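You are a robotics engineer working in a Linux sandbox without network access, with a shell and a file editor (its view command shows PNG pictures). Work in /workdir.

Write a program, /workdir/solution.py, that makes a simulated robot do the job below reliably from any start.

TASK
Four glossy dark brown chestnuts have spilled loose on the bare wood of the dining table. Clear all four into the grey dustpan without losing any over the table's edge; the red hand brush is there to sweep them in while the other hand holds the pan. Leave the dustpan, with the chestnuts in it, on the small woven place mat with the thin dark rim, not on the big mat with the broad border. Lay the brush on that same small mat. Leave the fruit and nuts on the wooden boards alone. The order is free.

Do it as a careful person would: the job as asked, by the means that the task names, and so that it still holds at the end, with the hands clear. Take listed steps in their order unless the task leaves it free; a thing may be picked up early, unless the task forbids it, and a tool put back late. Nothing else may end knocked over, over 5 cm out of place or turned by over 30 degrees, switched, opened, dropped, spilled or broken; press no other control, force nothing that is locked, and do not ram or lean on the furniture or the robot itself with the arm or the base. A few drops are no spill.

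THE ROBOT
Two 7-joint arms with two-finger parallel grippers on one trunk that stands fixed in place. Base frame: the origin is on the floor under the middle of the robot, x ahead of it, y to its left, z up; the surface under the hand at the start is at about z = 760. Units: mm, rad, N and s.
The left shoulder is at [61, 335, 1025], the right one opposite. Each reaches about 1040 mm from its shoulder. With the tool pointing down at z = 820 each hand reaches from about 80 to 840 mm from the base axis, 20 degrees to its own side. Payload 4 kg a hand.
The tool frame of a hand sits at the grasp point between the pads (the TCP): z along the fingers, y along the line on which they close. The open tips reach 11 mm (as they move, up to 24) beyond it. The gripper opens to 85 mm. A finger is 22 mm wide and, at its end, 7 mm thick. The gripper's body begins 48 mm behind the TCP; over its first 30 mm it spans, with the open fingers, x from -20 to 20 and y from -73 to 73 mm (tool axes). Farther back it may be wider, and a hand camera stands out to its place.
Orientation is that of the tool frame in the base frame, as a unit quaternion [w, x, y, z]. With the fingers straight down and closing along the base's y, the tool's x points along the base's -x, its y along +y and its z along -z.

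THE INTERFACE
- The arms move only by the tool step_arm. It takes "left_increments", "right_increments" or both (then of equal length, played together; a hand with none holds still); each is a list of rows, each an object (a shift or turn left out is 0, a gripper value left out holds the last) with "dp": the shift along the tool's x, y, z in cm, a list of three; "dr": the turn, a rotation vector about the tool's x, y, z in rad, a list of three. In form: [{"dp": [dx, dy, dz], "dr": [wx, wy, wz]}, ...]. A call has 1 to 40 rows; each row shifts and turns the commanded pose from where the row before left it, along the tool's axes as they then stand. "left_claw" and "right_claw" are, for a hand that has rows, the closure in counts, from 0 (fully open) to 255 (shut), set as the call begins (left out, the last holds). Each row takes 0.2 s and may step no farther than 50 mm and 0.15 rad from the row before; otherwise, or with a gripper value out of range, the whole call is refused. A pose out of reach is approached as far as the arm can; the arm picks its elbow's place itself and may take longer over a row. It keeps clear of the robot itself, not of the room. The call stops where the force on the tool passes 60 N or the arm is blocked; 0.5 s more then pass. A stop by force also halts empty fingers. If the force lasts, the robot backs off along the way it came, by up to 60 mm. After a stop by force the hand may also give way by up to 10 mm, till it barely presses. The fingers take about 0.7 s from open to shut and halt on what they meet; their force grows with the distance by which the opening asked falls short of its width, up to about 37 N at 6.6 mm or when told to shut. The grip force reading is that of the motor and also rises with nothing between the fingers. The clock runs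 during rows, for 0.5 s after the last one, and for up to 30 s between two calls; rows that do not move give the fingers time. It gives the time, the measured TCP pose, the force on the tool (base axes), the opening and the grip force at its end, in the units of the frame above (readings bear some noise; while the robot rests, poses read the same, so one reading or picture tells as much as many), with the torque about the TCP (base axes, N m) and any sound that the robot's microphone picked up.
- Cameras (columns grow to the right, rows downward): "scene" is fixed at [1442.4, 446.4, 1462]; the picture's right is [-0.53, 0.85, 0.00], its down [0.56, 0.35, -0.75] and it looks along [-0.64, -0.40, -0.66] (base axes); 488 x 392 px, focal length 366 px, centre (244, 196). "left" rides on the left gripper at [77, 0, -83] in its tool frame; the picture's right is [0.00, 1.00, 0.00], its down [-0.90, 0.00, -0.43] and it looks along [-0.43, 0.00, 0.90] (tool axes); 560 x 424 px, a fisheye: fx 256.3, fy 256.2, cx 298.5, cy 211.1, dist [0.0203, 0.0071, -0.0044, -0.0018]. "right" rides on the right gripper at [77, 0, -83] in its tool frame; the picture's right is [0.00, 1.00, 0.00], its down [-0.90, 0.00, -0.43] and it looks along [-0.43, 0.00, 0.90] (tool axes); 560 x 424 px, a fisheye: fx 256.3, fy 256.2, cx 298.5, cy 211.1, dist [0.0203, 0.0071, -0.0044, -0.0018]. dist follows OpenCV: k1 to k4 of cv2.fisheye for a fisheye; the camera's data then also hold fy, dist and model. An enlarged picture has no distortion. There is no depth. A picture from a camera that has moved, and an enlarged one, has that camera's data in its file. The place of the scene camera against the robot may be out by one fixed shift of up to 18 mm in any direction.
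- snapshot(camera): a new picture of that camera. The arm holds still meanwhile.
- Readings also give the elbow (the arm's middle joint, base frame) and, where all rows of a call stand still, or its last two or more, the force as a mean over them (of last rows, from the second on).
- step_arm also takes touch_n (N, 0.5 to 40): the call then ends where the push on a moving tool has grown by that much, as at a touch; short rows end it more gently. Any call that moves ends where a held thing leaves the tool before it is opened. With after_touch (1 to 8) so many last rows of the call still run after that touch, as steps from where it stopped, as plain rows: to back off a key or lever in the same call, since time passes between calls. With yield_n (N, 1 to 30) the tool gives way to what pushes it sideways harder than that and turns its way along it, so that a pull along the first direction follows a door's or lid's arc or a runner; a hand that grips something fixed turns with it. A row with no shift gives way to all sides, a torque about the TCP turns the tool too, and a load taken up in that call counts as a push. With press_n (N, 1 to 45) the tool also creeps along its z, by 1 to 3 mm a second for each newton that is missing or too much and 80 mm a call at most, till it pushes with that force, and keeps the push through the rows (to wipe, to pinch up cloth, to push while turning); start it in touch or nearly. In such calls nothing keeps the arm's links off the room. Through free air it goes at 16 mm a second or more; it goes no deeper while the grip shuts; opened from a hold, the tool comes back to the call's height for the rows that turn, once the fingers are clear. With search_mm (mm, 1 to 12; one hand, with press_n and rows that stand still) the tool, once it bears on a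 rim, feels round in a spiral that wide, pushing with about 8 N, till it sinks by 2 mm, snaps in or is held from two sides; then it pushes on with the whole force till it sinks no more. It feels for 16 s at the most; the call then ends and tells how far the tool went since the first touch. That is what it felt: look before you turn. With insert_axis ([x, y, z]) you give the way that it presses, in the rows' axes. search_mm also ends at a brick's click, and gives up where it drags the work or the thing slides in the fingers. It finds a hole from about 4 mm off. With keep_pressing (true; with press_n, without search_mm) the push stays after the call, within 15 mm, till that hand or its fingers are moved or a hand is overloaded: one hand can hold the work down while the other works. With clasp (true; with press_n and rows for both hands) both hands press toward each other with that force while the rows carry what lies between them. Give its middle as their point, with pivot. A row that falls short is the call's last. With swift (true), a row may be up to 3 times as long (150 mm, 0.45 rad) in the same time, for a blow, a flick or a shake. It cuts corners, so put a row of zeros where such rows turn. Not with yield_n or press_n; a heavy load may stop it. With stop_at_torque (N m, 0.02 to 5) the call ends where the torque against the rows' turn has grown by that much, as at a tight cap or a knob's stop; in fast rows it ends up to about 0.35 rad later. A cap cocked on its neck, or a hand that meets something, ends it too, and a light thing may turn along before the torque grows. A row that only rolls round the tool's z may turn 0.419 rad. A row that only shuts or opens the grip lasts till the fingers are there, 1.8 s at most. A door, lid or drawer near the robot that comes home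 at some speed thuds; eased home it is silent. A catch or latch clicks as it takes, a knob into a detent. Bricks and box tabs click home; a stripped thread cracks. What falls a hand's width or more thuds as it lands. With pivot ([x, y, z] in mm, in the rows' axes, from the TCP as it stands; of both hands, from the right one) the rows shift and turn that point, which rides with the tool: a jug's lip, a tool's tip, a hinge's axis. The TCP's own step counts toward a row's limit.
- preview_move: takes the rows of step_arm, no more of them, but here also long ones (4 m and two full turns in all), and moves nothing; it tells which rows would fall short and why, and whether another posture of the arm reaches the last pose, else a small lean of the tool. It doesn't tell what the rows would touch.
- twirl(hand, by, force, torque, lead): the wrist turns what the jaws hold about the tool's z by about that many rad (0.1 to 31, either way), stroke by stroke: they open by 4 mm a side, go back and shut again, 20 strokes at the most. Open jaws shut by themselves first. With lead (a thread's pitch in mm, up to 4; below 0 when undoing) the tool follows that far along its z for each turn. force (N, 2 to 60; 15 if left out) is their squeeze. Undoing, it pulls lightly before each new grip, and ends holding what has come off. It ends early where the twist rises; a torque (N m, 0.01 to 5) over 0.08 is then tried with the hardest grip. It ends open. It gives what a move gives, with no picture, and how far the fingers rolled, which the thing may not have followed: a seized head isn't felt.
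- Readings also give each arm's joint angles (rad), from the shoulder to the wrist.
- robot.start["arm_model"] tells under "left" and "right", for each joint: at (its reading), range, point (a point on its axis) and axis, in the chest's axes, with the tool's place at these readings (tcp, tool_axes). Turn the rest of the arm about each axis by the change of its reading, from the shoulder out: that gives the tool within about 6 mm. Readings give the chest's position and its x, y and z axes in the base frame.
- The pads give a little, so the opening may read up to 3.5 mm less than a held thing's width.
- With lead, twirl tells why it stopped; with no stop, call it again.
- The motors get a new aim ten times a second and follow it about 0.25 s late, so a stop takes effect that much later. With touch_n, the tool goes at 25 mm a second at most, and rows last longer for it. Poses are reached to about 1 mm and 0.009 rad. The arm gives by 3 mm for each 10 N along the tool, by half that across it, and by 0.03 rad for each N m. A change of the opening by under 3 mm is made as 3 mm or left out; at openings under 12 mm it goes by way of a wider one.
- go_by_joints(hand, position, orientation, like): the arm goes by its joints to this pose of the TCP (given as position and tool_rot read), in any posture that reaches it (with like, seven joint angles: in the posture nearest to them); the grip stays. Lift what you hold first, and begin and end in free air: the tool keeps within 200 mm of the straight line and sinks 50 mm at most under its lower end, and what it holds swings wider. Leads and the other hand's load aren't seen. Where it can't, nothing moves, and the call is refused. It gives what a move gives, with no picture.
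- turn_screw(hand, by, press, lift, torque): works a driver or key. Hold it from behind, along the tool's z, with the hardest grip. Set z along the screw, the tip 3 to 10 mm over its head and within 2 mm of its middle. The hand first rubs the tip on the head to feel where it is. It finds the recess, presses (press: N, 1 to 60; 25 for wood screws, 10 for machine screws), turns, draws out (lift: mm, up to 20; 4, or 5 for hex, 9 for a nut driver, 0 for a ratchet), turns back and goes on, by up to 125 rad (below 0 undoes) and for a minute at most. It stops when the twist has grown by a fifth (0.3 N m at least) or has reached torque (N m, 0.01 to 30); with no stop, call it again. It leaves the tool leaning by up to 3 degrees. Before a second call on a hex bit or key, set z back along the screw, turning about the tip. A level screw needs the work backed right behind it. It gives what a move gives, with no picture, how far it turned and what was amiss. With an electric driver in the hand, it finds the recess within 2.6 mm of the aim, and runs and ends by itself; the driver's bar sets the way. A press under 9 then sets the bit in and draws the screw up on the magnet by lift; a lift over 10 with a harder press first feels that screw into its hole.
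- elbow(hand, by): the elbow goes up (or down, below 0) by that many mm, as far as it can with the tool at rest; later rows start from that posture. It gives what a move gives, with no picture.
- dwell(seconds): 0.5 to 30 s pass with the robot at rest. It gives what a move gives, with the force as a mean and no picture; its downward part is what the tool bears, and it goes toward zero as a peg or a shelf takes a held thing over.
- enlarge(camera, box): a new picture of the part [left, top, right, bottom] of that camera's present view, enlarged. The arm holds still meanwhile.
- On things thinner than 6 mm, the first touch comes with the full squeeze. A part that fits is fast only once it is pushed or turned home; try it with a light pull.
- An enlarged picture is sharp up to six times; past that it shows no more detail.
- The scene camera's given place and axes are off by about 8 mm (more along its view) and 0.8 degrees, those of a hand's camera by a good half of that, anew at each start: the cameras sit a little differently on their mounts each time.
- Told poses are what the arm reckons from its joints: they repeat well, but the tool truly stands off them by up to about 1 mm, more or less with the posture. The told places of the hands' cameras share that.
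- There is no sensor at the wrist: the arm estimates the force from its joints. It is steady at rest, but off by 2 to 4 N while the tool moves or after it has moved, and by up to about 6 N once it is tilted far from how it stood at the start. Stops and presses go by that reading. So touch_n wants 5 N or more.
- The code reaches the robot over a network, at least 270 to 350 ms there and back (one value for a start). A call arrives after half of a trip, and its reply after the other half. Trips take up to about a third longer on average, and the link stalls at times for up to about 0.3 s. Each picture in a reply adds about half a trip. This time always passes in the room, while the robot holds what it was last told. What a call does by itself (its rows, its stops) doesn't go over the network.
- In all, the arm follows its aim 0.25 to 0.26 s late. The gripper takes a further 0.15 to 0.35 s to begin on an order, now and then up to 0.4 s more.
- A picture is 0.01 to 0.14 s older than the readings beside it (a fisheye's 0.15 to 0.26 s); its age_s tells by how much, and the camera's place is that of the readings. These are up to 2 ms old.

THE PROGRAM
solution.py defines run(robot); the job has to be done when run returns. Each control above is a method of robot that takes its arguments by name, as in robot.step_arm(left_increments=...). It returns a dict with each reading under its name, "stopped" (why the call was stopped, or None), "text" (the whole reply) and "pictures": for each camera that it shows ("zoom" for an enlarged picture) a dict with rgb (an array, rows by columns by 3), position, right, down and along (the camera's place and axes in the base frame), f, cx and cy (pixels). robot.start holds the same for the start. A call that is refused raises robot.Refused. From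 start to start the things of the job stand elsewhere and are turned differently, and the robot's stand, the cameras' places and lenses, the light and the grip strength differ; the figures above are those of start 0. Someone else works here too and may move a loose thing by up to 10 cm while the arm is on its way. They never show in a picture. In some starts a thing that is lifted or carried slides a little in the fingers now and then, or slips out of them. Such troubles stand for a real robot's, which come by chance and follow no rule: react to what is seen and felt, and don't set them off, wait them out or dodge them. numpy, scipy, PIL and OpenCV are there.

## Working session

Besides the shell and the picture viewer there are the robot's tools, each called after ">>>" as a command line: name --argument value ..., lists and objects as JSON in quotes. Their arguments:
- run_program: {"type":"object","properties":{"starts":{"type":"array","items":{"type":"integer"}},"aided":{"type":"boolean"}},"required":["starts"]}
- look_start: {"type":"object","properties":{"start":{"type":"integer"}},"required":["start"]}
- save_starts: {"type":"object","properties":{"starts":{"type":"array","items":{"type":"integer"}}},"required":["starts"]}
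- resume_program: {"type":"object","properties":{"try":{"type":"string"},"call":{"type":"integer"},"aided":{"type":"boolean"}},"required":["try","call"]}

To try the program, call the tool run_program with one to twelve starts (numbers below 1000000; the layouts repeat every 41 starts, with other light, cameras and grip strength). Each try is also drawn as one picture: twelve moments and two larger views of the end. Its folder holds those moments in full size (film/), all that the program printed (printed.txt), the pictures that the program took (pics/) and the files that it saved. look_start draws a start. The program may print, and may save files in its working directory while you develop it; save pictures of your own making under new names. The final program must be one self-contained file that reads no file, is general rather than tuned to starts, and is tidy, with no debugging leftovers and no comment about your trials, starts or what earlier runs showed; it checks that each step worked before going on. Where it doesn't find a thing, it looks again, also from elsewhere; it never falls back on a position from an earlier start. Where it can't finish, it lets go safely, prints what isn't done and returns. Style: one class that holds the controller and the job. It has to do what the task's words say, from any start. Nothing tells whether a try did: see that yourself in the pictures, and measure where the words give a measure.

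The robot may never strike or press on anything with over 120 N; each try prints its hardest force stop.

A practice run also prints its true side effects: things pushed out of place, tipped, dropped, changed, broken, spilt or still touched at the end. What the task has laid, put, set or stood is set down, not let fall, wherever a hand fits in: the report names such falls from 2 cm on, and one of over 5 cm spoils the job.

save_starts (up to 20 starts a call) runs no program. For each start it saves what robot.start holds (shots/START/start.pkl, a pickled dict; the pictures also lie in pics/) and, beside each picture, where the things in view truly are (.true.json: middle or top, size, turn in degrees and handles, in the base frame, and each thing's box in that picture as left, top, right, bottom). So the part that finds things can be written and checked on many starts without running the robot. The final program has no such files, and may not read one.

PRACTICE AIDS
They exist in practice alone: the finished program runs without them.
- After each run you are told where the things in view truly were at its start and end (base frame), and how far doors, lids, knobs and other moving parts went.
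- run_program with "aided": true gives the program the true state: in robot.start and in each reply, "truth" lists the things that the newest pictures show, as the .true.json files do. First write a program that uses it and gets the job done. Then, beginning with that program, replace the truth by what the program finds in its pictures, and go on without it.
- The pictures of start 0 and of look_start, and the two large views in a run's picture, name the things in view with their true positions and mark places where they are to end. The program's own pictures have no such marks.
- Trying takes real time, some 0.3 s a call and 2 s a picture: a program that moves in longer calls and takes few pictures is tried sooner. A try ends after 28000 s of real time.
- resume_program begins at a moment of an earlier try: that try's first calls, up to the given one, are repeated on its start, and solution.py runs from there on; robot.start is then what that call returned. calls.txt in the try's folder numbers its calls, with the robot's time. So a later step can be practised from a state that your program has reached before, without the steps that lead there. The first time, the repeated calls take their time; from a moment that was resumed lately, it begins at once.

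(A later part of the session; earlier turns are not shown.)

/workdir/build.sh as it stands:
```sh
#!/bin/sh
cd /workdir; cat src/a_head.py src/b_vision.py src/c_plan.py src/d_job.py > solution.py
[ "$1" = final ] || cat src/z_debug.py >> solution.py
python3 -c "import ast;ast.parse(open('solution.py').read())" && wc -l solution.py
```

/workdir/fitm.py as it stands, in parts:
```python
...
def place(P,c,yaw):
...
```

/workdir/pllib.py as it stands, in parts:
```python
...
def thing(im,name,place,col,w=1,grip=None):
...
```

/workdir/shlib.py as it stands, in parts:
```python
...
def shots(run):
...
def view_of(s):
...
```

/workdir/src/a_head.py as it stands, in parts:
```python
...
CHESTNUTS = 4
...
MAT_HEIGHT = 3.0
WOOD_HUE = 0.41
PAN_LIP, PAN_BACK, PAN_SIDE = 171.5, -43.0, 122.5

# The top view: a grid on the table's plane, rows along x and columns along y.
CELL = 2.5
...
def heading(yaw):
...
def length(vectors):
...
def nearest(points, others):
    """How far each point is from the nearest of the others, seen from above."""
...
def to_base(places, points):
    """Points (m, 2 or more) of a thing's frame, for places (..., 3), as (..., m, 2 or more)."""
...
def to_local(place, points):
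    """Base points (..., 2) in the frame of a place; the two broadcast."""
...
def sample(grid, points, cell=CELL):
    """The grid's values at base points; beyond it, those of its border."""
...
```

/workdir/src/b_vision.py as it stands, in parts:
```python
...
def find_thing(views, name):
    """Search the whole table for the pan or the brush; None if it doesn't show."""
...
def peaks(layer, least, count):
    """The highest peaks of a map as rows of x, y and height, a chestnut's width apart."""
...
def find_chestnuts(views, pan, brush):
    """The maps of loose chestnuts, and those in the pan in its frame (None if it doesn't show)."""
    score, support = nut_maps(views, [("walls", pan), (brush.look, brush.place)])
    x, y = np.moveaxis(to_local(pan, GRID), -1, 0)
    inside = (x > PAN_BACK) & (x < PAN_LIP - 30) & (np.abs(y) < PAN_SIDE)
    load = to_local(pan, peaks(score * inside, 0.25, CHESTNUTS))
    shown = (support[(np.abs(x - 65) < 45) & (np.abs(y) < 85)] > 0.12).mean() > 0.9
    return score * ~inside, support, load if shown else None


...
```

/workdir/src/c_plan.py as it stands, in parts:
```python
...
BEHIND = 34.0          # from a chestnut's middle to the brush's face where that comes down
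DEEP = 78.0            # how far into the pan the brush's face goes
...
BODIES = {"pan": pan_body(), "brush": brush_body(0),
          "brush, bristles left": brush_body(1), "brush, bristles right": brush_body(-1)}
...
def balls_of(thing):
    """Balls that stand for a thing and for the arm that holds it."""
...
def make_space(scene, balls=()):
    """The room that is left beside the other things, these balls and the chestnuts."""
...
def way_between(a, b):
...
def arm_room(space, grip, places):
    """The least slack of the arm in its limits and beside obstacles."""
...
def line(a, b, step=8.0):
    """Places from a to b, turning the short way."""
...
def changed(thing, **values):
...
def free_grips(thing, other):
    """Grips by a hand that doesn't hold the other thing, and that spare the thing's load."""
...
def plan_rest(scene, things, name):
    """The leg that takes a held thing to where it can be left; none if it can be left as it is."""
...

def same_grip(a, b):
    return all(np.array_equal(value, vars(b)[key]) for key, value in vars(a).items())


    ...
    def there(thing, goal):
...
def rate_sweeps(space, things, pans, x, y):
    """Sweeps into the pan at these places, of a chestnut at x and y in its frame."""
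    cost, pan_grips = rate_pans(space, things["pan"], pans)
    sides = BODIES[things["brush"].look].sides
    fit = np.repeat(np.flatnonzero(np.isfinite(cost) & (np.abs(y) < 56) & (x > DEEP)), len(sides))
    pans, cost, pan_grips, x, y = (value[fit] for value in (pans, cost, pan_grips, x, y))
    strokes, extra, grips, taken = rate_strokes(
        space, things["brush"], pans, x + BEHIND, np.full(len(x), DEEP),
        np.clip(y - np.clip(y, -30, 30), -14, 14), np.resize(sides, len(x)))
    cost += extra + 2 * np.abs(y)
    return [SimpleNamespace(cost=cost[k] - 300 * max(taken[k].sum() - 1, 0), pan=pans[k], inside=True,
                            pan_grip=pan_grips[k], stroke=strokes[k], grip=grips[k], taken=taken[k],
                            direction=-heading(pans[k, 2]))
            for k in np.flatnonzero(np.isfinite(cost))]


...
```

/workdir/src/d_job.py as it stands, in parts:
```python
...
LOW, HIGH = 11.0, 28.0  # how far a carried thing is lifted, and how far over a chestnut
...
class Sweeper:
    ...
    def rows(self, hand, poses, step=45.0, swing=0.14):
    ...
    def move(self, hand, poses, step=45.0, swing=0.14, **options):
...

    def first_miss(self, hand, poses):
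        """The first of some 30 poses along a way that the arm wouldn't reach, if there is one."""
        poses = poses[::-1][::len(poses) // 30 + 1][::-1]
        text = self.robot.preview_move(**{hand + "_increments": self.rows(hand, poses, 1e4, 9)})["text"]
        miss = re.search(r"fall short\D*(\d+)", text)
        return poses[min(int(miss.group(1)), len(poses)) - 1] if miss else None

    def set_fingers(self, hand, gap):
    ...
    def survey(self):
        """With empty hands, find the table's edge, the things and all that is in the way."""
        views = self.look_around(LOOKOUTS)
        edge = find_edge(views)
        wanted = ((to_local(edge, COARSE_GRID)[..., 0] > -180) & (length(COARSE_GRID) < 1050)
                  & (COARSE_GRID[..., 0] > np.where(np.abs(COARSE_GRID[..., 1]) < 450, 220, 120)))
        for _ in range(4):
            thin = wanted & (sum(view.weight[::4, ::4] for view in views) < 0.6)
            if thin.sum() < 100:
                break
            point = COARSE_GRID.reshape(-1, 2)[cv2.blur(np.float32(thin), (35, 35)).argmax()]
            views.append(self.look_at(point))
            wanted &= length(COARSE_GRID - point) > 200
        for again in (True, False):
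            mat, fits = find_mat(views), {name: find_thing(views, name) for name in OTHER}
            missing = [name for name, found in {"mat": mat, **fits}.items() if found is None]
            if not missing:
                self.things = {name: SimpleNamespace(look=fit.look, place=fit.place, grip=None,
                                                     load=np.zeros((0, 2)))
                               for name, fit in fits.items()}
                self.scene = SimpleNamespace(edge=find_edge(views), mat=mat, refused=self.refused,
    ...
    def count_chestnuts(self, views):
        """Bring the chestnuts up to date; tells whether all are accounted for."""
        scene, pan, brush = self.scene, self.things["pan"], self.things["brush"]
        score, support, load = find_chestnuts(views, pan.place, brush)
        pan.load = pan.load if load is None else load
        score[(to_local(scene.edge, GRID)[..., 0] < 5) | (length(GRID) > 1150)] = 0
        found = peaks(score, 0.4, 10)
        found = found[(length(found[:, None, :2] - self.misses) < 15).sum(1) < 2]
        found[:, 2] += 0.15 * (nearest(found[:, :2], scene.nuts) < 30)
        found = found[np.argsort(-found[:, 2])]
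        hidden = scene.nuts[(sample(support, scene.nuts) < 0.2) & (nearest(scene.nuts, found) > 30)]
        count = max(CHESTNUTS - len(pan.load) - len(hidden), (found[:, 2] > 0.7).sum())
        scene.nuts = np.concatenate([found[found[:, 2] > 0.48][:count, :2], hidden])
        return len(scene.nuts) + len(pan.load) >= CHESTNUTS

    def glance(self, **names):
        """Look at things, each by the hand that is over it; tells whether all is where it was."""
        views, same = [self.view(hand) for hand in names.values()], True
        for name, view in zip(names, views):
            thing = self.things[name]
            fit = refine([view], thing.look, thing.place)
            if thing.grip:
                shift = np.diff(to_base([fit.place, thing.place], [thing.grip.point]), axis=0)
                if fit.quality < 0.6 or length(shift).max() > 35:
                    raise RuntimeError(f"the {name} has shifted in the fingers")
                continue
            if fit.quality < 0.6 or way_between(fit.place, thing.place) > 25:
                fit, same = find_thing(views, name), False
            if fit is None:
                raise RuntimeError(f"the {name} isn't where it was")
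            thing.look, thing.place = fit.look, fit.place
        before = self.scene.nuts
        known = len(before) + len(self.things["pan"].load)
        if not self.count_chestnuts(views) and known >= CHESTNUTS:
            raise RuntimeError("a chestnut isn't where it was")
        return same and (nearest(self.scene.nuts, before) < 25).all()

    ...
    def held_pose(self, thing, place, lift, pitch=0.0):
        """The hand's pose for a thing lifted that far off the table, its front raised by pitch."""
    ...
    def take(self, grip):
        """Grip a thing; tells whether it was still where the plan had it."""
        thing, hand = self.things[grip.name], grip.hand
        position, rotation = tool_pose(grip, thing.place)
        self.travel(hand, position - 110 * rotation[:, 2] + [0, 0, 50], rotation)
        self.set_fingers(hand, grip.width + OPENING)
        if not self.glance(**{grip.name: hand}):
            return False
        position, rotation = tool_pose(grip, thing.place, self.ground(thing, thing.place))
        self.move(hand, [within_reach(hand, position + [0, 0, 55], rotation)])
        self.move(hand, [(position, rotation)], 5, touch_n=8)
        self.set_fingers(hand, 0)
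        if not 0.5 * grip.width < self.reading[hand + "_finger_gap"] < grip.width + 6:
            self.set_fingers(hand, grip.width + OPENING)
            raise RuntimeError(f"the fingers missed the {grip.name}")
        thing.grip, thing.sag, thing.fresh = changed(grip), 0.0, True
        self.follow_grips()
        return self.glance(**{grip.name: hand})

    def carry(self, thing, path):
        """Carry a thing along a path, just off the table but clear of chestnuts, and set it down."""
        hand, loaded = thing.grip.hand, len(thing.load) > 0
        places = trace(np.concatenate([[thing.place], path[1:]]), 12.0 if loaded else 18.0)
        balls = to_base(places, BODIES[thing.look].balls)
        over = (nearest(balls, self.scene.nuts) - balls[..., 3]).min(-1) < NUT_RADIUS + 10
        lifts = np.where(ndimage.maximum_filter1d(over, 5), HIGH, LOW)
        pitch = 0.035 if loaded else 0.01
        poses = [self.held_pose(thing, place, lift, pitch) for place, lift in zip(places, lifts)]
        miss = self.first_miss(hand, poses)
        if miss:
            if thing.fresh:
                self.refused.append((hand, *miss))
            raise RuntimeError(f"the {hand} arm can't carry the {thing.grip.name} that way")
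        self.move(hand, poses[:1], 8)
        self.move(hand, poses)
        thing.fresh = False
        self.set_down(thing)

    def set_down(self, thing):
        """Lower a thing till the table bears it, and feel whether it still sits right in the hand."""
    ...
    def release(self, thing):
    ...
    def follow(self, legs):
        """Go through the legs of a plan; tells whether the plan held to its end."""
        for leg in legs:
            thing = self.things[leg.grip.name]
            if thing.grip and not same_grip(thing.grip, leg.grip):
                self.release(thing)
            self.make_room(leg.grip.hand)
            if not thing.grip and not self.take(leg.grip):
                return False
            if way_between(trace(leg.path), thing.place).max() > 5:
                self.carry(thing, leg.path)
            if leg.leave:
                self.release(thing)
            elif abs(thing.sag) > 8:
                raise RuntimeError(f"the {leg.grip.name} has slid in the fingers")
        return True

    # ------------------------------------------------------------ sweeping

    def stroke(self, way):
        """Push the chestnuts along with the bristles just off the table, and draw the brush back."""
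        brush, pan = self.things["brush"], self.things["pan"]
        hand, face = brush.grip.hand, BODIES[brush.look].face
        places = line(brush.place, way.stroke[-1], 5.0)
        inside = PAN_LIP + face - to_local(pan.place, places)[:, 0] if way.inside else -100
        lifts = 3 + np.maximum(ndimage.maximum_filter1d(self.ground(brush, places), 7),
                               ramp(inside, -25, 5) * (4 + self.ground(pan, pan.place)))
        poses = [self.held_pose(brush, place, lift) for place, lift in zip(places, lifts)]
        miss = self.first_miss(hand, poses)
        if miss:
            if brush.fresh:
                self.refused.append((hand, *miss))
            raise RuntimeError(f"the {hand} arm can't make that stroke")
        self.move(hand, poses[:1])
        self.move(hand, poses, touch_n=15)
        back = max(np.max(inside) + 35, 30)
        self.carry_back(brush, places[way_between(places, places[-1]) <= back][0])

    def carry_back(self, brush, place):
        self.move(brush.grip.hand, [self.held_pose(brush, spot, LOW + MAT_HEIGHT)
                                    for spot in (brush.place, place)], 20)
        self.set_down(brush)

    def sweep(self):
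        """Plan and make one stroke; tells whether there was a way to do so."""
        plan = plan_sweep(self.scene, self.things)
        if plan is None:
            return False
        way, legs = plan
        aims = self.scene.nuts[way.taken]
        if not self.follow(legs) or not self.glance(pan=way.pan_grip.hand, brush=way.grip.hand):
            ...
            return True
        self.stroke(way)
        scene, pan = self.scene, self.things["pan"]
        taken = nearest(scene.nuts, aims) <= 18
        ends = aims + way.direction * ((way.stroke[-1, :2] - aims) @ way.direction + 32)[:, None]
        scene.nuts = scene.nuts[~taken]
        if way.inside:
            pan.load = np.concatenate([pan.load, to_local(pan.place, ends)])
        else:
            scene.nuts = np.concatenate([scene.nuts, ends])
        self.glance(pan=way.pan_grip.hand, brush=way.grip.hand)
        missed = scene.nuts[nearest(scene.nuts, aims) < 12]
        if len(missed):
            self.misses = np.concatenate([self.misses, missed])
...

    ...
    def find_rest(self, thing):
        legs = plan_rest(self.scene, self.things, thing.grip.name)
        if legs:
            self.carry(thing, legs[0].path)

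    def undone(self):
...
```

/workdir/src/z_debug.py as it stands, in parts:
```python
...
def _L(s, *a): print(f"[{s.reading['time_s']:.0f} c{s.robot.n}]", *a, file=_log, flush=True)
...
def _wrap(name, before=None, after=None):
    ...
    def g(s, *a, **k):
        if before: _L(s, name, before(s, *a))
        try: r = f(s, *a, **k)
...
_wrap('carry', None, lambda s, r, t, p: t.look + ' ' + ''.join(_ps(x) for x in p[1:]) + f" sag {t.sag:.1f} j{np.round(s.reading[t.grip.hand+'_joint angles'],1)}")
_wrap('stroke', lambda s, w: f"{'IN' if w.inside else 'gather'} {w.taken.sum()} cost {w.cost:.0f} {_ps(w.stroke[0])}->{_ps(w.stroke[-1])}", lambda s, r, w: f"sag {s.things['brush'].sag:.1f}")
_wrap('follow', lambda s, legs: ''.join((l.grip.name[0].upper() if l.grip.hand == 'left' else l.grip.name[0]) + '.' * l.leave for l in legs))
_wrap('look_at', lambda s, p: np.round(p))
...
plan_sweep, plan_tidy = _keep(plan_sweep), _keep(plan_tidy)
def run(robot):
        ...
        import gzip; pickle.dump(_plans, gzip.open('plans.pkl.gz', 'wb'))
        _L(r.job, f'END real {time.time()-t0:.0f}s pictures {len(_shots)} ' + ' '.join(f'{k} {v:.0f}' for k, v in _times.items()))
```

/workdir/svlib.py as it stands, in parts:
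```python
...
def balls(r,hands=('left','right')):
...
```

View /workdir/tmp/m1.png

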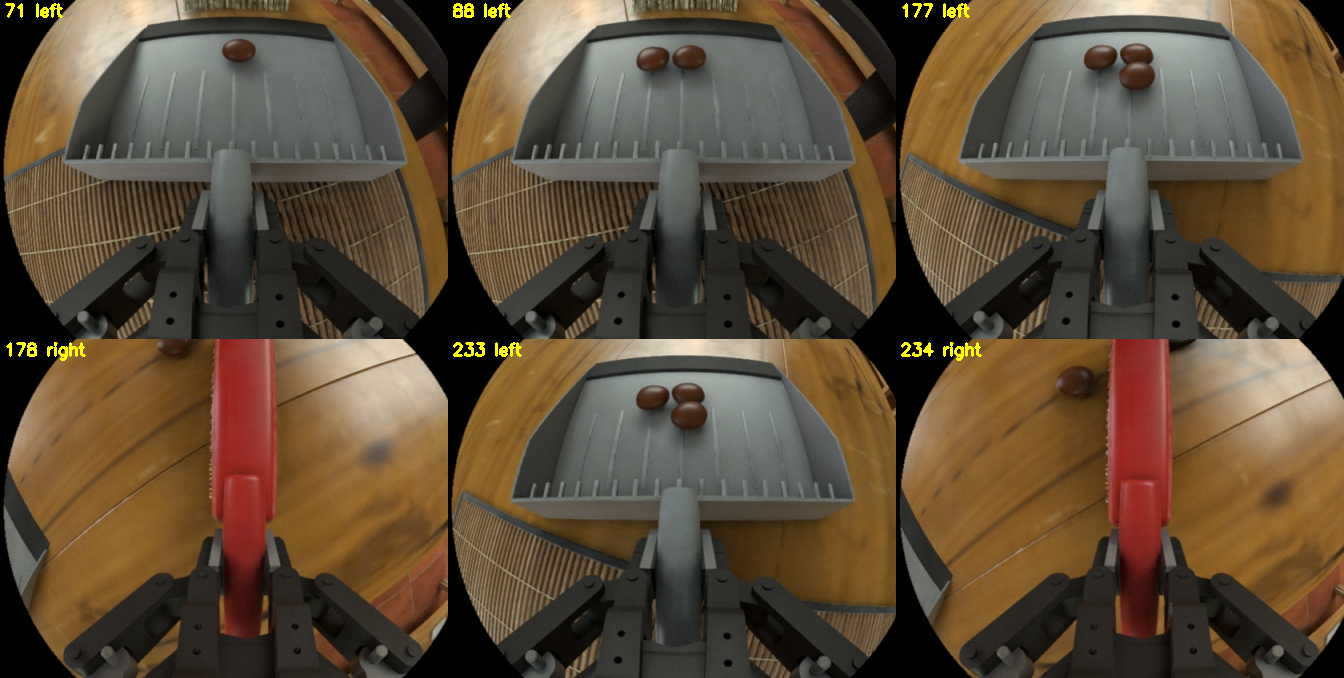

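```bash
cd /workdir; python3 - <<'EOF'
def rep(a,b):
    global s
    assert s.count(a)==1,(s.count(a),a)
    s=s.replace(a,b)
p='src/b_vision.py'; s=open(p).read()
rep("inside = (x > PAN_BACK) & (x < PAN_LIP - 30) & (np.abs(y) < PAN_SIDE)\n    load = to_local(pan, peaks(score * inside, 0.25, CHESTNUTS))",
    "inside = (x > PAN_BACK) & (x < PAN_LIP) & (np.abs(y) < PAN_SIDE)\n    load = to_local(pan, peaks(score * inside, 0.25, CHESTNUTS))\n    load = load[load[:, 0] < PAN_SAFE]\n    inside &= (x < PAN_SAFE) | (nearest(np.dstack([x, y]), load) < 26)")
open(p,'w').write(s)
p='src/a_head.py'; s=open(p).read()
rep("PAN_LIP, PAN_BACK, PAN_SIDE = 171.5, -43.0, 122.5\n","PAN_LIP, PAN_BACK, PAN_SIDE = 171.5, -43.0, 122.5\nPAN_SAFE = 104.0       # a chestnut nearer to the lip than this is not yet in the pan\n")
open(p,'w').write(s)
p='src/c_plan.py'; s=open(p).read()
rep('''        space, things["brush"], pans, x + BEHIND, np.full(len(x), DEEP),''','''        space, things["brush"], pans, np.maximum(x + BEHIND, PAN_LIP + 35), np.full(len(x), DEEP),''')
rep('''def same_grip(a, b):''','''def plan_draw_out(scene, things):
    """The leg that takes the brush out of the pan by its mouth; none if it isn't in there."""
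    pan, brush = things["pan"], things["brush"]
    x, y = to_local(pan.place, to_base(brush.place, BODIES[brush.look].balls[:, :2])).T
    inside = (x > PAN_BACK) & (x < PAN_LIP + 15) & (np.abs(y) < PAN_SIDE)
    head = BODIES[brush.look].balls[:, 0] >= 0
    if not (inside & head).any():
        return []
    out = (PAN_LIP + 55 - x[head].min()) * np.append(heading(pan.place[2]), 0)
    path, space = np.array([brush.place, brush.place + out]), make_space(scene, balls_of(pan))
    grip = brush.grip or max(free_grips(brush, pan), key=lambda grip: min(
        arm_room(space, grip, line(*path)).min(), 20) - 0.02 * grip.cost)
    return [SimpleNamespace(grip=grip, path=path, leave=False)]


def same_grip(a, b):''')
open(p,'w').write(s)
p='src/d_job.py'; s=open(p).read()
rep('''        found = found[np.argsort(-found[:, 2])]
''','''        found = found[np.argsort(-found[:, 2])]
        for nut in scene.nuts[sample(support, scene.nuts) < 0.45]:
            found[length(found[:, :2] - nut) < 28, :2] = nut
''')
rep('''                shift = np.diff(to_base([fit.place, thing.place], [thing.grip.point]), axis=0)
                if fit.quality < 0.6 or length(shift).max() > 35:
''','''                if fit.quality < 0.6 or (name == "pan" and way_between(fit.place, thing.place) > 25):
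''')
rep('''            if leg.leave:
                self.release(thing)
            elif abs(thing.sag) > 8:
                raise RuntimeError(f"the {leg.grip.name} has slid in the fingers")
        return True
''','''            slid = abs(thing.sag) > 8 and not leg.leave
            if slid:
                self.find_rest(thing)
            if slid or leg.leave:
                self.release(thing)
            if slid:
                print(f"Taking the {leg.grip.name} anew, as it has slid in the fingers.")
                return False
        return True
''')
rep('''        self.move(hand, poses[:1])
        self.move(hand, poses, touch_n=15)
        back = max(np.max(inside) + 35, 30)
        self.carry_back(brush, places[way_between(places, places[-1]) <= back][0])

    def carry_back(self, brush, place):
        self.move(brush.grip.hand, [self.held_pose(brush, spot, LOW + MAT_HEIGHT)
                                    for spot in (brush.place, place)], 20)
        self.set_down(brush)
''','''        self.move(hand, poses[:1])
        self.move(hand, poses, touch_n=15)
        if way.inside:
            self.follow(plan_draw_out(self.scene, self.things))
        else:
            self.carry(brush, places[[-1, -7]], over_chestnuts=False)
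''')
rep('''    def carry(self, thing, path):''','''    def carry(self, thing, path, over_chestnuts=True):''')
rep('''        lifts = np.where(ndimage.maximum_filter1d(over, 5), HIGH, LOW)''','''        lifts = np.where(ndimage.maximum_filter1d(over, 5), HIGH, LOW)''')
rep(", over_chestnuts=True","")
rep(", over_chestnuts=False","")
rep('''        self.stroke(way)
        scene, pan = self.scene, self.things["pan"]
        taken = nearest(scene.nuts, aims) <= 18
        ends = aims + way.direction * ((way.stroke[-1, :2] - aims) @ way.direction + 32)[:, None]
        scene.nuts = scene.nuts[~taken]
        if way.inside:
            pan.load = np.concatenate([pan.load, to_local(pan.place, ends)])
        else:
            scene.nuts = np.concatenate([scene.nuts, ends])
        self.glance(pan=way.pan_grip.hand, brush=way.grip.hand)
        missed = scene.nuts[nearest(scene.nuts, aims) < 12]
''','''        self.stroke(way, nearest(self.scene.nuts, aims) <= 18)
        self.glance(pan=way.pan_grip.hand, brush=way.grip.hand)
        missed = self.scene.nuts[nearest(self.scene.nuts, aims) < 12]
''')
rep('''        if way.inside:
            self.follow(plan_draw_out(self.scene, self.things))
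        else:
            self.carry(brush, places[[-1, -7]])
''','''        nuts, self.scene.nuts = self.scene.nuts[taken], self.scene.nuts[~taken]
        nuts += way.direction * ((brush.place[:2] - nuts) @ way.direction + face + 13)[:, None]
        if way.inside:
            pan.load = np.concatenate([pan.load, to_local(pan.place, nuts)])
            self.carry(brush, plan_draw_out(self.scene, self.things)[0].path)
        else:
            self.carry(brush, places[[-1, -7]])
            self.scene.nuts = np.concatenate([self.scene.nuts, nuts])
''')
rep("    def stroke(self, way):","    def stroke(self, way, taken):")
rep('''        miss = self.first_miss(hand, poses)
        if miss:
            if brush.fresh:
                self.refused.append((hand, *miss))
            raise RuntimeError(f"the {hand} arm can't make that stroke")
''','''        self.check_reach(brush, poses)
''')
rep('''        miss = self.first_miss(hand, poses)
        if miss:
            if thing.fresh:
                self.refused.append((hand, *miss))
            raise RuntimeError(f"the {hand} arm can't carry the {thing.grip.name} that way")
''','''        self.check_reach(thing, poses)
''')
rep('''    def first_miss(self, hand, poses):
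        """The first of some 30 poses along a way that the arm wouldn't reach, if there is one."""
        poses = poses[::-1][::len(poses) // 30 + 1][::-1]
        text = self.robot.preview_move(**{hand + "_increments": self.rows(hand, poses, 1e4, 9)})["text"]
        miss = re.search(r"fall short\\D*(\\d+)", text)
        return poses[min(int(miss.group(1)), len(poses)) - 1] if miss else None
''','''    def check_reach(self, thing, poses):
        """Make sure that the arm can take a held thing through poses.

        An arm that has wound itself up may do better with a new grip; else the pose is ruled out.
        """
        hand, poses = thing.grip.hand, poses[::-1][::len(poses) // 30 + 1][::-1]
        text = self.robot.preview_move(**{hand + "_increments": self.rows(hand, poses, 1e4, 9)})["text"]
        miss = re.search(r"fall short\\D*(\\d+)", text)
        if miss:
            if thing.carries < 2:
                self.refused.append((hand, *poses[min(int(miss.group(1)), len(poses)) - 1]))
            raise RuntimeError(f"the {hand} arm can't take the {thing.grip.name} that way")
''')
rep("thing.grip, thing.sag, thing.fresh = changed(grip), 0.0, True","thing.grip, thing.sag, thing.carries = changed(grip), 0.0, 0")
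rep("        thing.fresh = False\n","        thing.carries += 1\n")
rep('''        legs = plan_rest(self.scene, self.things, thing.grip.name)
        if legs:
            self.carry(thing, legs[0].path)
''','''        """Carry a held thing to where it can be left."""
        if thing.grip.name == "brush":
            for leg in plan_draw_out(self.scene, self.things):
                self.carry(thing, leg.path)
        for leg in plan_rest(self.scene, self.things, thing.grip.name) or []:
            self.carry(thing, leg.path)
''')
rep('''        plan = plan_sweep(self.scene, self.things)
        if plan is None:
''','''        if not self.follow(plan_draw_out(self.scene, self.things)):
            return True
        plan = (plan_sweep(self.scene, self.things)
                or plan_sweep(changed(self.scene, field=self.scene.field + 15), self.things))
        if plan is None:
''')
rep('''        for _ in range(4):
            legs = plan_tidy(self.scene, self.things)
            if legs is None:
                raise RuntimeError("no way to the mat")
            if self.follow(legs):
                break
''','''        for _ in range(6):
            if self.follow(plan_draw_out(self.scene, self.things)):
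                legs = plan_tidy(self.scene, self.things)
                if legs is None:
                    raise RuntimeError("there is no way to the mat")
                if self.follow(legs):
                    break
''')
open(p,'w').write(s)
p='src/z_debug.py'; s=open(p).read()
rep("lambda s, w: f\"{'IN'","lambda s, w, t: f\"{'IN'")
rep("lambda s, r, w: f\"sag","lambda s, r, w, t: f\"sag")
rep("_wrap('follow', lambda s, legs: ''.join(","_wrap('follow', lambda s, legs: ''.join(")
rep("if before: _L(s, name, before(s, *a))","if before and not (name == 'follow' and not a[0]): _L(s, name, before(s, *a))")
rep("pictures {len(_shots)} '","pictures {len(_shots)} mem {__import__(\"resource\").getrusage(0).ru_maxrss//1024} '")
open(p,'w').write(s)
EOF
./build.sh; python3 - <<'EOF'
from shlib import *
import resource
S=shots('014_start12')
V=[view_of(s) for c,s in S.items() if c>273]
pan,br=find_thing(V,'pan'),find_thing(V,'brush')
sc,sup,load=find_chestnuts(V,pan.place,br); print(load,peaks(sc,.3,5),resource.getrusage(0).ru_maxrss//1024)
EOF
(nohup sh -c 'for i in $(seq 12); do sleep 60; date; free -m | sed -n 2p; ps aux --sort=-rss | sed -n 2,4p | cut -c1-150; done' > tmp/mon.txt 2>&1 &)
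```

```text
1637 solution.py
[[ 26.9 -14.4]
 [ 71.9  30.6]
 [ 79.4   0.6]
 [ 51.9 -11.9]] [[ 327.5 1270.     0.6]
 [  25.  -965.     0.5]
 [ 257.5 -105.     0.5]
 [ 332.5 1230.     0.5]
 [ 470.   710.     0.5]] 551
```

>>> run_program --starts '[1026,1028,1029,1032,1033,1036,1044,1046,1049,1057,1059,1064]' --aided true

```text
start 1026: the program ran to its end; ended at 560 s after 216 calls; force stops 0; side effects: none; picture: runs/015_start1026/film.png
truly, at the start (base frame, mm): chestnut middle [600.0, -79.0, 769.0], turned 177.0 degrees; dustpan top [958.0, -211.0, 765.0], turned -171.0 degrees; chestnut middle [697.0, -284.0, 770.0], turned -85.0 degrees; chestnut middle [761.0, -72.0, 769.0], turned -90.0 degrees; chestnut middle [639.0, -375.0, 769.0], turned -8.0 degrees; dustpan middle [995.0, -205.0, 792.0], turned -171.0 degrees; bamboo place mat middle [860.0, 280.0, 762.0], turned 90.0 degrees; hand brush middle [776.0, 30.0, 799.0], turned -167.0 degrees
truly, at the end (base frame, mm): chestnut middle [955.0, 266.0, 776.0], turned -61.0 degrees; dustpan top [948.0, 267.0, 768.0], turned 15.0 degrees; chestnut middle [979.0, 238.0, 777.0], turned 58.0 degrees; chestnut middle [925.0, 267.0, 776.0], turned -15.0 degrees; chestnut middle [987.0, 281.0, 777.0], turned 98.0 degrees; dustpan middle [912.0, 257.0, 795.0], turned 15.0 degrees; bamboo place mat middle [860.0, 280.0, 762.0], turned 90.0 degrees; hand brush middle [672.0, 228.0, 802.0], turned 60.0 degrees; tealight block middle [712.0, 735.0, 785.0], turned -57.0 degrees
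truly, parts that move: torch spark button slides from 0 (shut) to 4 (open) mm: -0 at the start, -0 to -0 on the way, -0 at the end; torch gas valve turns from 0 (shut) to 90 (open) degrees: 0 at the start, 0 to 0 on the way, 0 at the end
Done: the pan with the chestnuts and the brush are on the small mat.

start 1028: the program ran to its end; ended at 618 s after 242 calls; force stops 0; side effects: none; picture: runs/015_start1028/film.png
truly, at the start (base frame, mm): chestnut middle [672.0, -82.0, 769.0], turned -150.0 degrees; dustpan top [842.0, -344.0, 765.0], turned -93.0 degrees; chestnut middle [530.0, -99.0, 770.0], turned 160.0 degrees; chestnut middle [511.0, -320.0, 769.0], turned -150.0 degrees; chestnut middle [574.0, -197.0, 769.0], turned -99.0 degrees; dustpan middle [844.0, -306.0, 792.0], turned -93.0 degrees; bamboo place mat middle [810.0, 230.0, 762.0], turned 90.0 degrees; hand brush middle [771.0, -20.0, 799.0], turned -180.0 degrees; torch spark button middle [827.0, -582.0, 908.0], slid to -0.0 (shut 0.0, open 4.0); torch gas valve middle [855.0, -581.0, 887.0], turned to 0.0 degrees (shut 0.0, open 90.0); cook's torch middle [838.0, -612.0, 832.0], turned 20.0 degrees
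truly, at the end (base frame, mm): chestnut middle [906.0, 217.0, 776.0], turned -108.0 degrees; dustpan top [898.0, 221.0, 768.0], turned 0.0 degrees; chestnut middle [935.0, 186.0, 777.0], turned -100.0 degrees; chestnut middle [935.0, 219.0, 777.0], turned -65.0 degrees; chestnut middle [905.0, 176.0, 777.0], turned -15.0 degrees; dustpan middle [860.0, 221.0, 795.0], turned 0.0 degrees; bamboo place mat middle [810.0, 230.0, 762.0], turned 90.0 degrees; hand brush middle [614.0, 229.0, 802.0], turned 90.0 degrees; tealight block middle [662.0, 685.0, 785.0], turned -57.0 degrees
truly, parts that move: torch spark button slides from 0 (shut) to 4 (open) mm: -0 at the start, -0 to -0 on the way, -0 at the end; torch gas valve turns from 0 (shut) to 90 (open) degrees: 0 at the start, 0 to 0 on the way, 0 at the end
Done: the pan with the chestnuts and the brush are on the small mat.

start 1029: the program ran to its end; ended at 415 s after 161 calls; force stops 0; side effects: none; picture: runs/015_start1029/film.png
truly, at the start (base frame, mm): chestnut middle [570.0, -147.0, 769.0], turned 150.0 degrees; dustpan top [974.0, -263.0, 765.0], turned 173.0 degrees; chestnut middle [626.0, -284.0, 770.0], turned -107.0 degrees; chestnut middle [570.0, -479.0, 769.0], turned -153.0 degrees; chestnut middle [666.0, -212.0, 769.0], turned -45.0 degrees; dustpan middle [1011.0, -268.0, 792.0], turned 173.0 degrees; bamboo place mat middle [860.0, 230.0, 762.0], turned 90.0 degrees; hand brush middle [749.0, -6.0, 799.0], turned 177.0 degrees
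truly, at the end (base frame, mm): chestnut middle [1007.0, 168.0, 777.0], turned -116.0 degrees; dustpan top [975.0, 228.0, 768.0], turned 0.0 degrees; chestnut middle [977.0, 254.0, 777.0], turned -10.0 degrees; chestnut middle [1007.0, 257.0, 777.0], turned -55.0 degrees; chestnut middle [1004.0, 289.0, 777.0], turned 20.0 degrees; dustpan middle [937.0, 228.0, 795.0], turned 0.0 degrees; bamboo place mat middle [860.0, 230.0, 762.0], turned 90.0 degrees; hand brush middle [675.0, 227.0, 802.0], turned 75.0 degrees; tealight block middle [712.0, 685.0, 785.0], turned -57.0 degrees
truly, parts that move: torch spark button slides from 0 (shut) to 4 (open) mm: -0 at the start, -0 to -0 on the way, -0 at the end; torch gas valve turns from 0 (shut) to 90 (open) degrees: 0 at the start, 0 to 0 on the way, 0 at the end
Done: the pan with the chestnuts and the brush are on the small mat.

start 1032: the program ran to its end; ended at 568 s after 229 calls; force stops 0; side effects: none; picture: runs/015_start1032/film.png
truly, at the start (base frame, mm): chestnut middle [513.0, -154.0, 769.0], turned 172.0 degrees; dustpan top [1013.0, -287.0, 765.0], turned -2.0 degrees; chestnut middle [545.0, -284.0, 770.0], turned -22.0 degrees; chestnut middle [651.0, -392.0, 769.0], turned -77.0 degrees; chestnut middle [823.0, -451.0, 769.0], turned -65.0 degrees; dustpan middle [975.0, -286.0, 792.0], turned -2.0 degrees; bamboo place mat middle [810.0, 230.0, 762.0], turned 90.0 degrees; hand brush middle [676.0, -135.0, 799.0], turned 82.0 degrees
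truly, at the end (base frame, mm): chestnut middle [937.0, 187.0, 777.0], turned -66.0 degrees; dustpan top [906.0, 216.0, 768.0], turned 0.0 degrees; chestnut middle [928.0, 226.0, 777.0], turned 84.0 degrees; chestnut middle [902.0, 181.0, 776.0], turned 51.0 degrees; chestnut middle [899.0, 217.0, 777.0], turned 39.0 degrees; dustpan middle [868.0, 216.0, 795.0], turned 0.0 degrees; bamboo place mat middle [810.0, 230.0, 762.0], turned 90.0 degrees; hand brush middle [609.0, 243.0, 802.0], turned 90.0 degrees; tealight block middle [662.0, 685.0, 785.0], turned -57.0 degrees
truly, parts that move: torch spark button slides from 0 (shut) to 4 (open) mm: -0 at the start, -0 to -0 on the way, -0 at the end; torch gas valve turns from 0 (shut) to 90 (open) degrees: 0 at the start, 0 to 0 on the way, 0 at the end
Done: the pan with the chestnuts and the brush are on the small mat.

start 1033: the program ran to its end; ended at 531 s after 206 calls; force stops 0; side effects: none; picture: runs/015_start1033/film.png
truly, at the start (base frame, mm): chestnut middle [658.0, -168.0, 769.0], turned 89.0 degrees; dustpan top [950.0, -210.0, 765.0], turned 180.0 degrees; chestnut middle [640.0, -419.0, 770.0], turned 103.0 degrees; chestnut middle [778.0, -187.0, 769.0], turned -174.0 degrees; chestnut middle [780.0, -555.0, 769.0], turned 147.0 degrees; dustpan middle [988.0, -210.0, 792.0], turned 180.0 degrees; bamboo place mat middle [860.0, 230.0, 762.0], turned 90.0 degrees; hand brush middle [863.0, -18.0, 799.0], turned -168.0 degrees
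truly, at the end (base frame, mm): chestnut middle [960.0, 211.0, 776.0], turned 163.0 degrees; dustpan top [966.0, 200.0, 768.0], turned 0.0 degrees; chestnut middle [990.0, 172.0, 777.0], turned -156.0 degrees; chestnut middle [949.0, 184.0, 776.0], turned -17.0 degrees; chestnut middle [992.0, 216.0, 777.0], turned -154.0 degrees; dustpan middle [929.0, 200.0, 795.0], turned 0.0 degrees; bamboo place mat middle [860.0, 230.0, 762.0], turned 90.0 degrees; hand brush middle [661.0, 203.0, 802.0], turned 74.0 degrees; tealight block middle [712.0, 685.0, 785.0], turned -57.0 degrees
truly, parts that move: torch spark button slides from 0 (shut) to 4 (open) mm: -0 at the start, -0 to -0 on the way, -0 at the end; torch gas valve turns from 0 (shut) to 90 (open) degrees: 0 at the start, 0 to 0 on the way, 0 at the end
Done: the pan with the chestnuts and the brush are on the small mat.

start 1036: the program ran to its end; ended at 539 s after 208 calls; force stops 0; side effects: mat was pushed out of place; block was pushed out of place; picture: runs/015_start1036/film.png
truly, at the start (base frame, mm): chestnut middle [721.0, -180.0, 769.0], turned 45.0 degrees; dustpan top [950.0, -210.0, 765.0], turned 180.0 degrees; chestnut middle [783.0, -287.0, 770.0], turned -99.0 degrees; chestnut middle [599.0, -319.0, 769.0], turned 122.0 degrees; chestnut middle [729.0, -544.0, 769.0], turned 61.0 degrees; dustpan middle [988.0, -210.0, 792.0], turned 180.0 degrees; bamboo place mat middle [860.0, 230.0, 762.0], turned 90.0 degrees; hand brush middle [965.0, -8.0, 799.0], turned 173.0 degrees
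truly, at the end (base frame, mm): chestnut middle [1015.0, 241.0, 777.0], turned 118.0 degrees; dustpan top [1009.0, 290.0, 768.0], turned -26.0 degrees; chestnut middle [1005.0, 285.0, 777.0], turned -47.0 degrees; chestnut middle [1033.0, 273.0, 777.0], turned -119.0 degrees; chestnut middle [1044.0, 303.0, 777.0], turned 139.0 degrees; dustpan middle [974.0, 306.0, 795.0], turned -26.0 degrees; bamboo place mat middle [933.0, 353.0, 762.0], turned 64.0 degrees; hand brush middle [733.0, 438.0, 802.0], turned 64.0 degrees
truly, parts that move: torch spark button slides from 0 (shut) to 4 (open) mm: -0 at the start, -0 to -0 on the way, -0 at the end; torch gas valve turns from 0 (shut) to 90 (open) degrees: 0 at the start, 0 to 0 on the way, 0 at the end
Done: the pan with the chestnuts and the brush are on the small mat.

start 1044: the program did not end by itself; ended at 123 s after 42 calls; force stops 0; side effects: none; picture: runs/015_start1044/film.png
truly, at the start (base frame, mm): chestnut middle [439.0, -320.0, 769.0], turned -126.0 degrees; dustpan top [760.0, -765.0, 765.0], turned 120.0 degrees; chestnut middle [516.0, -329.0, 770.0], turned 37.0 degrees; chestnut middle [263.0, -507.0, 769.0], turned -143.0 degrees; chestnut middle [348.0, -683.0, 769.0], turned -22.0 degrees; dustpan middle [779.0, -798.0, 792.0], turned 120.0 degrees; bamboo place mat middle [877.0, -268.0, 762.0], turned 45.0 degrees; hand brush middle [541.0, -516.0, 799.0], turned -165.0 degrees; torch gas valve middle [336.0, -874.0, 887.0], turned to 0.0 degrees (shut 0.0, open 90.0); cook's torch middle [302.0, -883.0, 832.0], turned -25.0 degrees
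truly, at the end (base frame, mm): chestnut middle [439.0, -320.0, 769.0], turned -126.0 degrees; dustpan top [760.0, -765.0, 765.0], turned 120.0 degrees; chestnut middle [516.0, -329.0, 770.0], turned 37.0 degrees; chestnut middle [263.0, -507.0, 769.0], turned -143.0 degrees; chestnut middle [348.0, -683.0, 769.0], turned -22.0 degrees; dustpan middle [779.0, -798.0, 792.0], turned 120.0 degrees; bamboo place mat middle [877.0, -268.0, 762.0], turned 45.0 degrees; hand brush middle [318.0, -635.0, 799.0], turned -105.0 degrees; candle middle [541.0, -1000.0, 837.0], turned -45.0 degrees; enamel chamberstick middle [553.0, -997.0, 782.0], turned 15.0 degrees; torch gas valve middle [336.0, -874.0, 887.0], turned to 0.0 degrees (shut 0.0, open 90.0); torch spark button middle [315.0, -855.0, 908.0], slid to -0.0 (shut 0.0, open 4.0); candle snuffer middle [422.0, -1009.0, 781.0], turned -42.0 degrees; tealight middle [559.0, -1096.0, 767.0], turned -45.0 degrees; cook's torch middle [302.0, -883.0, 832.0], turned -25.0 degrees; tealight middle [594.0, -1131.0, 767.0], turned -45.0 degrees
truly, parts that move: torch gas valve turns from 0 (shut) to 90 (open) degrees: 0 at the start, 0 to 0 on the way, 0 at the end; torch spark button slides from 0 (shut) to 4 (open) mm: -0 at the start, -0 to -0 on the way, -0 at the end; nut cracker lever turns from 0 (shut) to 90 (open) degrees: 0 at the start, 0 to 0 on the way, 0 at the end

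start 1046: the program ran to its end; ended at 1047 s after 472 calls; force stops 0; side effects: chestnut on the floor; picture: runs/015_start1046/film.png
truly, at the start (base frame, mm): chestnut middle [516.0, -83.0, 769.0], turned -76.0 degrees; dustpan top [843.0, -283.0, 765.0], turned -176.0 degrees; chestnut middle [630.0, -292.0, 770.0], turned -106.0 degrees; chestnut middle [546.0, -289.0, 769.0], turned -163.0 degrees; chestnut middle [546.0, -370.0, 769.0], turned 74.0 degrees; dustpan middle [881.0, -281.0, 792.0], turned -176.0 degrees; bamboo place mat middle [810.0, 230.0, 762.0], turned 90.0 degrees; hand brush middle [750.0, -47.0, 799.0], turned 5.0 degrees
truly, at the end (base frame, mm): dustpan top [714.0, 2.0, 768.0], turned -75.0 degrees; chestnut middle [630.0, -292.0, 770.0], turned -106.0 degrees; chestnut middle [544.0, -292.0, 769.0], turned -162.0 degrees; chestnut middle [546.0, -370.0, 769.0], turned 74.0 degrees; dustpan middle [704.0, 38.0, 795.0], turned -75.0 degrees; bamboo place mat middle [810.0, 230.0, 762.0], turned 90.0 degrees; hand brush middle [547.0, -136.0, 790.0], turned 129.0 degrees; tealight block middle [662.0, 685.0, 785.0], turned -57.0 degrees
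truly, parts that move: torch spark button slides from 0 (shut) to 4 (open) mm: -0 at the start, -0 to -0 on the way, -0 at the end; torch gas valve turns from 0 (shut) to 90 (open) degrees: 0 at the start, 0 to 0 on the way, 0 at the end
Taking the brush anew, as it has slid in the fingers.
Taking the brush anew, as it has slid in the fingers.
Looking again, as the brush isn't where it was.
Looking again, as can't find the brush.
Looking again, as can't find the brush.
Looking again, as can't find the brush.
Looking again, as can't find the brush.
Looking again, as can't find the brush.
Looking again, as can't find the brush.
Looking again, as can't find the brush.
Looking again, as can't find the brush.
Looking again, as can't find the brush.
Not done: the pan isn't on the small mat; the brush isn't on the small mat; 4 of the chestnuts not in the pan.

start 1049: the program did not end by itself; ended at 112 s after 38 calls; force stops 0; side effects: none; picture: runs/015_start1049/film.png
truly, at the start (base frame, mm): chestnut middle [416.0, -382.0, 769.0], turned -125.0 degrees; dustpan top [661.0, -861.0, 765.0], turned 125.0 degrees; chestnut middle [384.0, -578.0, 770.0], turned -166.0 degrees; chestnut middle [238.0, -571.0, 769.0], turned -127.0 degrees; chestnut middle [473.0, -476.0, 769.0], turned -72.0 degrees; dustpan middle [683.0, -892.0, 792.0], turned 125.0 degrees; bamboo place mat middle [806.0, -339.0, 762.0], turned 45.0 degrees; hand brush middle [575.0, -452.0, 799.0], turned 131.0 degrees; torch gas valve middle [265.0, -945.0, 887.0], turned to 0.0 degrees (shut 0.0, open 90.0); cook's torch middle [231.0, -954.0, 832.0], turned -25.0 degrees
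truly, at the end (base frame, mm): chestnut middle [416.0, -382.0, 769.0], turned -125.0 degrees; dustpan top [661.0, -861.0, 765.0], turned 125.0 degrees; chestnut middle [384.0, -578.0, 770.0], turned -166.0 degrees; chestnut middle [238.0, -571.0, 769.0], turned -127.0 degrees; chestnut middle [473.0, -476.0, 769.0], turned -72.0 degrees; dustpan middle [683.0, -892.0, 792.0], turned 125.0 degrees; bamboo place mat middle [806.0, -339.0, 762.0], turned 45.0 degrees; hand brush middle [400.0, -777.0, 799.0], turned 75.0 degrees; cook's torch middle [231.0, -954.0, 832.0], turned -25.0 degrees; candle middle [470.0, -1071.0, 837.0], turned -45.0 degrees; candle snuffer middle [351.0, -1079.0, 781.0], turned -42.0 degrees; enamel chamberstick middle [482.0, -1068.0, 782.0], turned 15.0 degrees; tealight middle [488.0, -1167.0, 767.0], turned -45.0 degrees; tealight middle [523.0, -1202.0, 767.0], turned -45.0 degrees; lever nut cracker middle [276.0, -1209.0, 801.0], turned -135.0 degrees
truly, parts that move: torch gas valve turns from 0 (shut) to 90 (open) degrees: 0 at the start, 0 to 0 on the way, 0 at the end; torch spark button slides from 0 (shut) to 4 (open) mm: -0 at the start, -0 to -0 on the way, -0 at the end

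start 1057: the program ran to its end; ended at 797 s after 344 calls; force stops 0; side effects: none; picture: runs/015_start1057/film.png
truly, at the start (base frame, mm): chestnut middle [569.0, -176.0, 769.0], turned 148.0 degrees; dustpan top [887.0, -222.0, 765.0], turned 86.0 degrees; chestnut middle [698.0, -422.0, 770.0], turned -71.0 degrees; chestnut middle [699.0, -309.0, 769.0], turned -153.0 degrees; chestnut middle [770.0, -480.0, 769.0], turned -129.0 degrees; dustpan middle [884.0, -260.0, 792.0], turned 86.0 degrees; bamboo place mat middle [860.0, 230.0, 762.0], turned 90.0 degrees; hand brush middle [821.0, -20.0, 799.0], turned -180.0 degrees
truly, at the end (base frame, mm): chestnut middle [1005.0, 246.0, 777.0], turned 121.0 degrees; dustpan top [961.0, 231.0, 768.0], turned 0.0 degrees; chestnut middle [998.0, 174.0, 777.0], turned 60.0 degrees; chestnut middle [985.0, 195.0, 781.0], turned -148.0 degrees; chestnut middle [980.0, 266.0, 777.0], turned -110.0 degrees; dustpan middle [923.0, 231.0, 795.0], turned 0.0 degrees; bamboo place mat middle [860.0, 230.0, 762.0], turned 90.0 degrees; hand brush middle [677.0, 236.0, 802.0], turned 90.0 degrees; tealight block middle [712.0, 685.0, 785.0], turned -57.0 degrees
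truly, parts that move: torch spark button slides from 0 (shut) to 4 (open) mm: -0 at the start, -0 to -0 on the way, -0 at the end; torch gas valve turns from 0 (shut) to 90 (open) degrees: 0 at the start, 0 to 0 on the way, 0 at the end
Taking the brush anew, as it has slid in the fingers.
Taking the brush anew, as it has slid in the fingers.
Taking the brush anew, as it has slid in the fingers.
Taking the brush anew, as it has slid in the fingers.
Taking the brush anew, as it has slid in the fingers.
Taking the brush anew, as it has slid in the fingers.
Taking the brush anew, as it has slid in the fingers.
Taking the brush anew, as it has slid in the fingers.
Done: the pan with the chestnuts and the brush are on the small mat.

start 1059: the program ran to its end; ended at 464 s after 193 calls; force stops 0; side effects: none; picture: runs/015_start1059/film.png
truly, at the start (base frame, mm): chestnut middle [631.0, -285.0, 769.0], turned 106.0 degrees; dustpan top [909.0, -237.0, 765.0], turned 12.0 degrees; chestnut middle [578.0, -385.0, 770.0], turned -9.0 degrees; chestnut middle [528.0, -169.0, 769.0], turned 99.0 degrees; chestnut middle [696.0, -443.0, 769.0], turned 117.0 degrees; dustpan middle [872.0, -245.0, 792.0], turned 12.0 degrees; bamboo place mat middle [810.0, 230.0, 762.0], turned 90.0 degrees; hand brush middle [780.0, -27.0, 799.0], turned -12.0 degrees
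truly, at the end (base frame, mm): chestnut middle [933.0, 236.0, 777.0], turned -150.0 degrees; dustpan top [904.0, 210.0, 768.0], turned 0.0 degrees; chestnut middle [887.0, 197.0, 777.0], turned 129.0 degrees; chestnut middle [944.0, 192.0, 777.0], turned -164.0 degrees; chestnut middle [916.0, 209.0, 777.0], turned -141.0 degrees; dustpan middle [867.0, 210.0, 795.0], turned 0.0 degrees; bamboo place mat middle [810.0, 230.0, 762.0], turned 90.0 degrees; hand brush middle [616.0, 229.0, 802.0], turned 90.0 degrees; tealight block middle [662.0, 685.0, 785.0], turned -57.0 degrees
truly, parts that move: torch spark button slides from 0 (shut) to 4 (open) mm: -0 at the start, -0 to -0 on the way, -0 at the end; torch gas valve turns from 0 (shut) to 90 (open) degrees: 0 at the start, 0 to 0 on the way, 0 at the end
Done: the pan with the chestnuts and the brush are on the small mat.

start 1064: the program ran to its end; ended at 506 s after 196 calls; force stops 0; side effects: none; picture: runs/015_start1064/film.png
truly, at the start (base frame, mm): chestnut middle [574.0, -316.0, 769.0], turned 121.0 degrees; dustpan top [927.0, -238.0, 765.0], turned -174.0 degrees; chestnut middle [640.0, -360.0, 770.0], turned 39.0 degrees; chestnut middle [719.0, -235.0, 769.0], turned 34.0 degrees; chestnut middle [816.0, -480.0, 769.0], turned -151.0 degrees; dustpan middle [965.0, -234.0, 792.0], turned -174.0 degrees; bamboo place mat middle [810.0, 230.0, 762.0], turned 90.0 degrees; hand brush middle [807.0, -46.0, 799.0], turned -176.0 degrees; torch spark button middle [827.0, -582.0, 908.0], slid to -0.0 (shut 0.0, open 4.0); torch gas valve middle [855.0, -581.0, 887.0], turned to 0.0 degrees (shut 0.0, open 90.0); cook's torch middle [838.0, -612.0, 832.0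], turned 20.0 degrees
truly, at the end (base frame, mm): chestnut middle [931.0, 185.0, 777.0], turned -163.0 degrees; dustpan top [903.0, 223.0, 768.0], turned 0.0 degrees; chestnut middle [928.0, 255.0, 777.0], turned 98.0 degrees; chestnut middle [904.0, 219.0, 777.0], turned 122.0 degrees; chestnut middle [933.0, 221.0, 777.0], turned -57.0 degrees; dustpan middle [865.0, 223.0, 795.0], turned 0.0 degrees; bamboo place mat middle [810.0, 230.0, 762.0], turned 90.0 degrees; hand brush middle [611.0, 227.0, 802.0], turned 90.0 degrees; tealight block middle [662.0, 685.0, 785.0], turned -57.0 degrees
truly, parts that move: torch spark button slides from 0 (shut) to 4 (open) mm: -0 at the start, -0 to -0 on the way, -0 at the end; torch gas valve turns from 0 (shut) to 90 (open) degrees: 0 at the start, 0 to 0 on the way, 0 at the end
Done: the pan with the chestnuts and the brush are on the small mat.
```

```bash
cd /workdir; tail -12 tmp/mon.txt | cut -c1-150; tail -qn1 runs/015*/log.txt | cut -c1-140; for s in 1044 1049; do cat runs/015_start$s/printed.txt | tail -3; ls runs/015_start$s; done; dmesg 2>/dev/null | tail -3; cat /sys/fs/cgroup/memory.max /sys/fs/cgroup/memory.events 2>/dev/null
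```

```text
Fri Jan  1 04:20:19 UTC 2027
Mem:            3984        3848         196          13         126         136
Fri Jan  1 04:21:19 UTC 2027
Mem:            3984        3826         220          13         124         158
[558 c216] END real 2600s pictures 56 mem 494 go_by_joints 201 snapshot 188 step_arm 1756 preview_move 102
[616 c242] END real 2862s pictures 60 mem 498 go_by_joints 180 snapshot 372 step_arm 1951 preview_move 123
[413 c161] END real 2043s pictures 42 mem 488 go_by_joints 191 snapshot 160 step_arm 914 preview_move 47
[566 c229] END real 2640s pictures 56 mem 492 go_by_joints 160 snapshot 189 step_arm 1858 preview_move 102
[530 c206] END real 2579s pictures 52 mem 493 go_by_joints 188 snapshot 191 step_arm 1722 preview_move 92
[537 c208] END real 2502s pictures 58 mem 496 go_by_joints 250 snapshot 185 step_arm 1211 preview_move 73
[114 c39] take pan:r(20, 121)-0.4(788,-797,121)
[1045 c472] END real 4077s pictures 225 mem 646 go_by_joints 790 snapshot 707 step_arm 2087 preview_move 28
[104 c37] carry brush (525,-600,75)(400,-775,75) sag 0.2 j[-1.1  1.   0.1  0.9 -0.3  1.4  2.5]
[796 c344] END real 3587s pictures 61 mem 498 go_by_joints 264 snapshot 414 step_arm 2618 preview_move 107
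[463 c193] END real 2351s pictures 48 mem 494 go_by_joints 171 snapshot 164 step_arm 1156 preview_move 84
[504 c196] END real 2425s pictures 50 mem 489 go_by_joints 185 snapshot 485 step_arm 1219 preview_move 87
calls.txt
film
film.png
log.txt
moves.txt
pics
printed.txt
solution.py
calls.txt
film
film.png
log.txt
moves.txt
pics
printed.txt
solution.py
```

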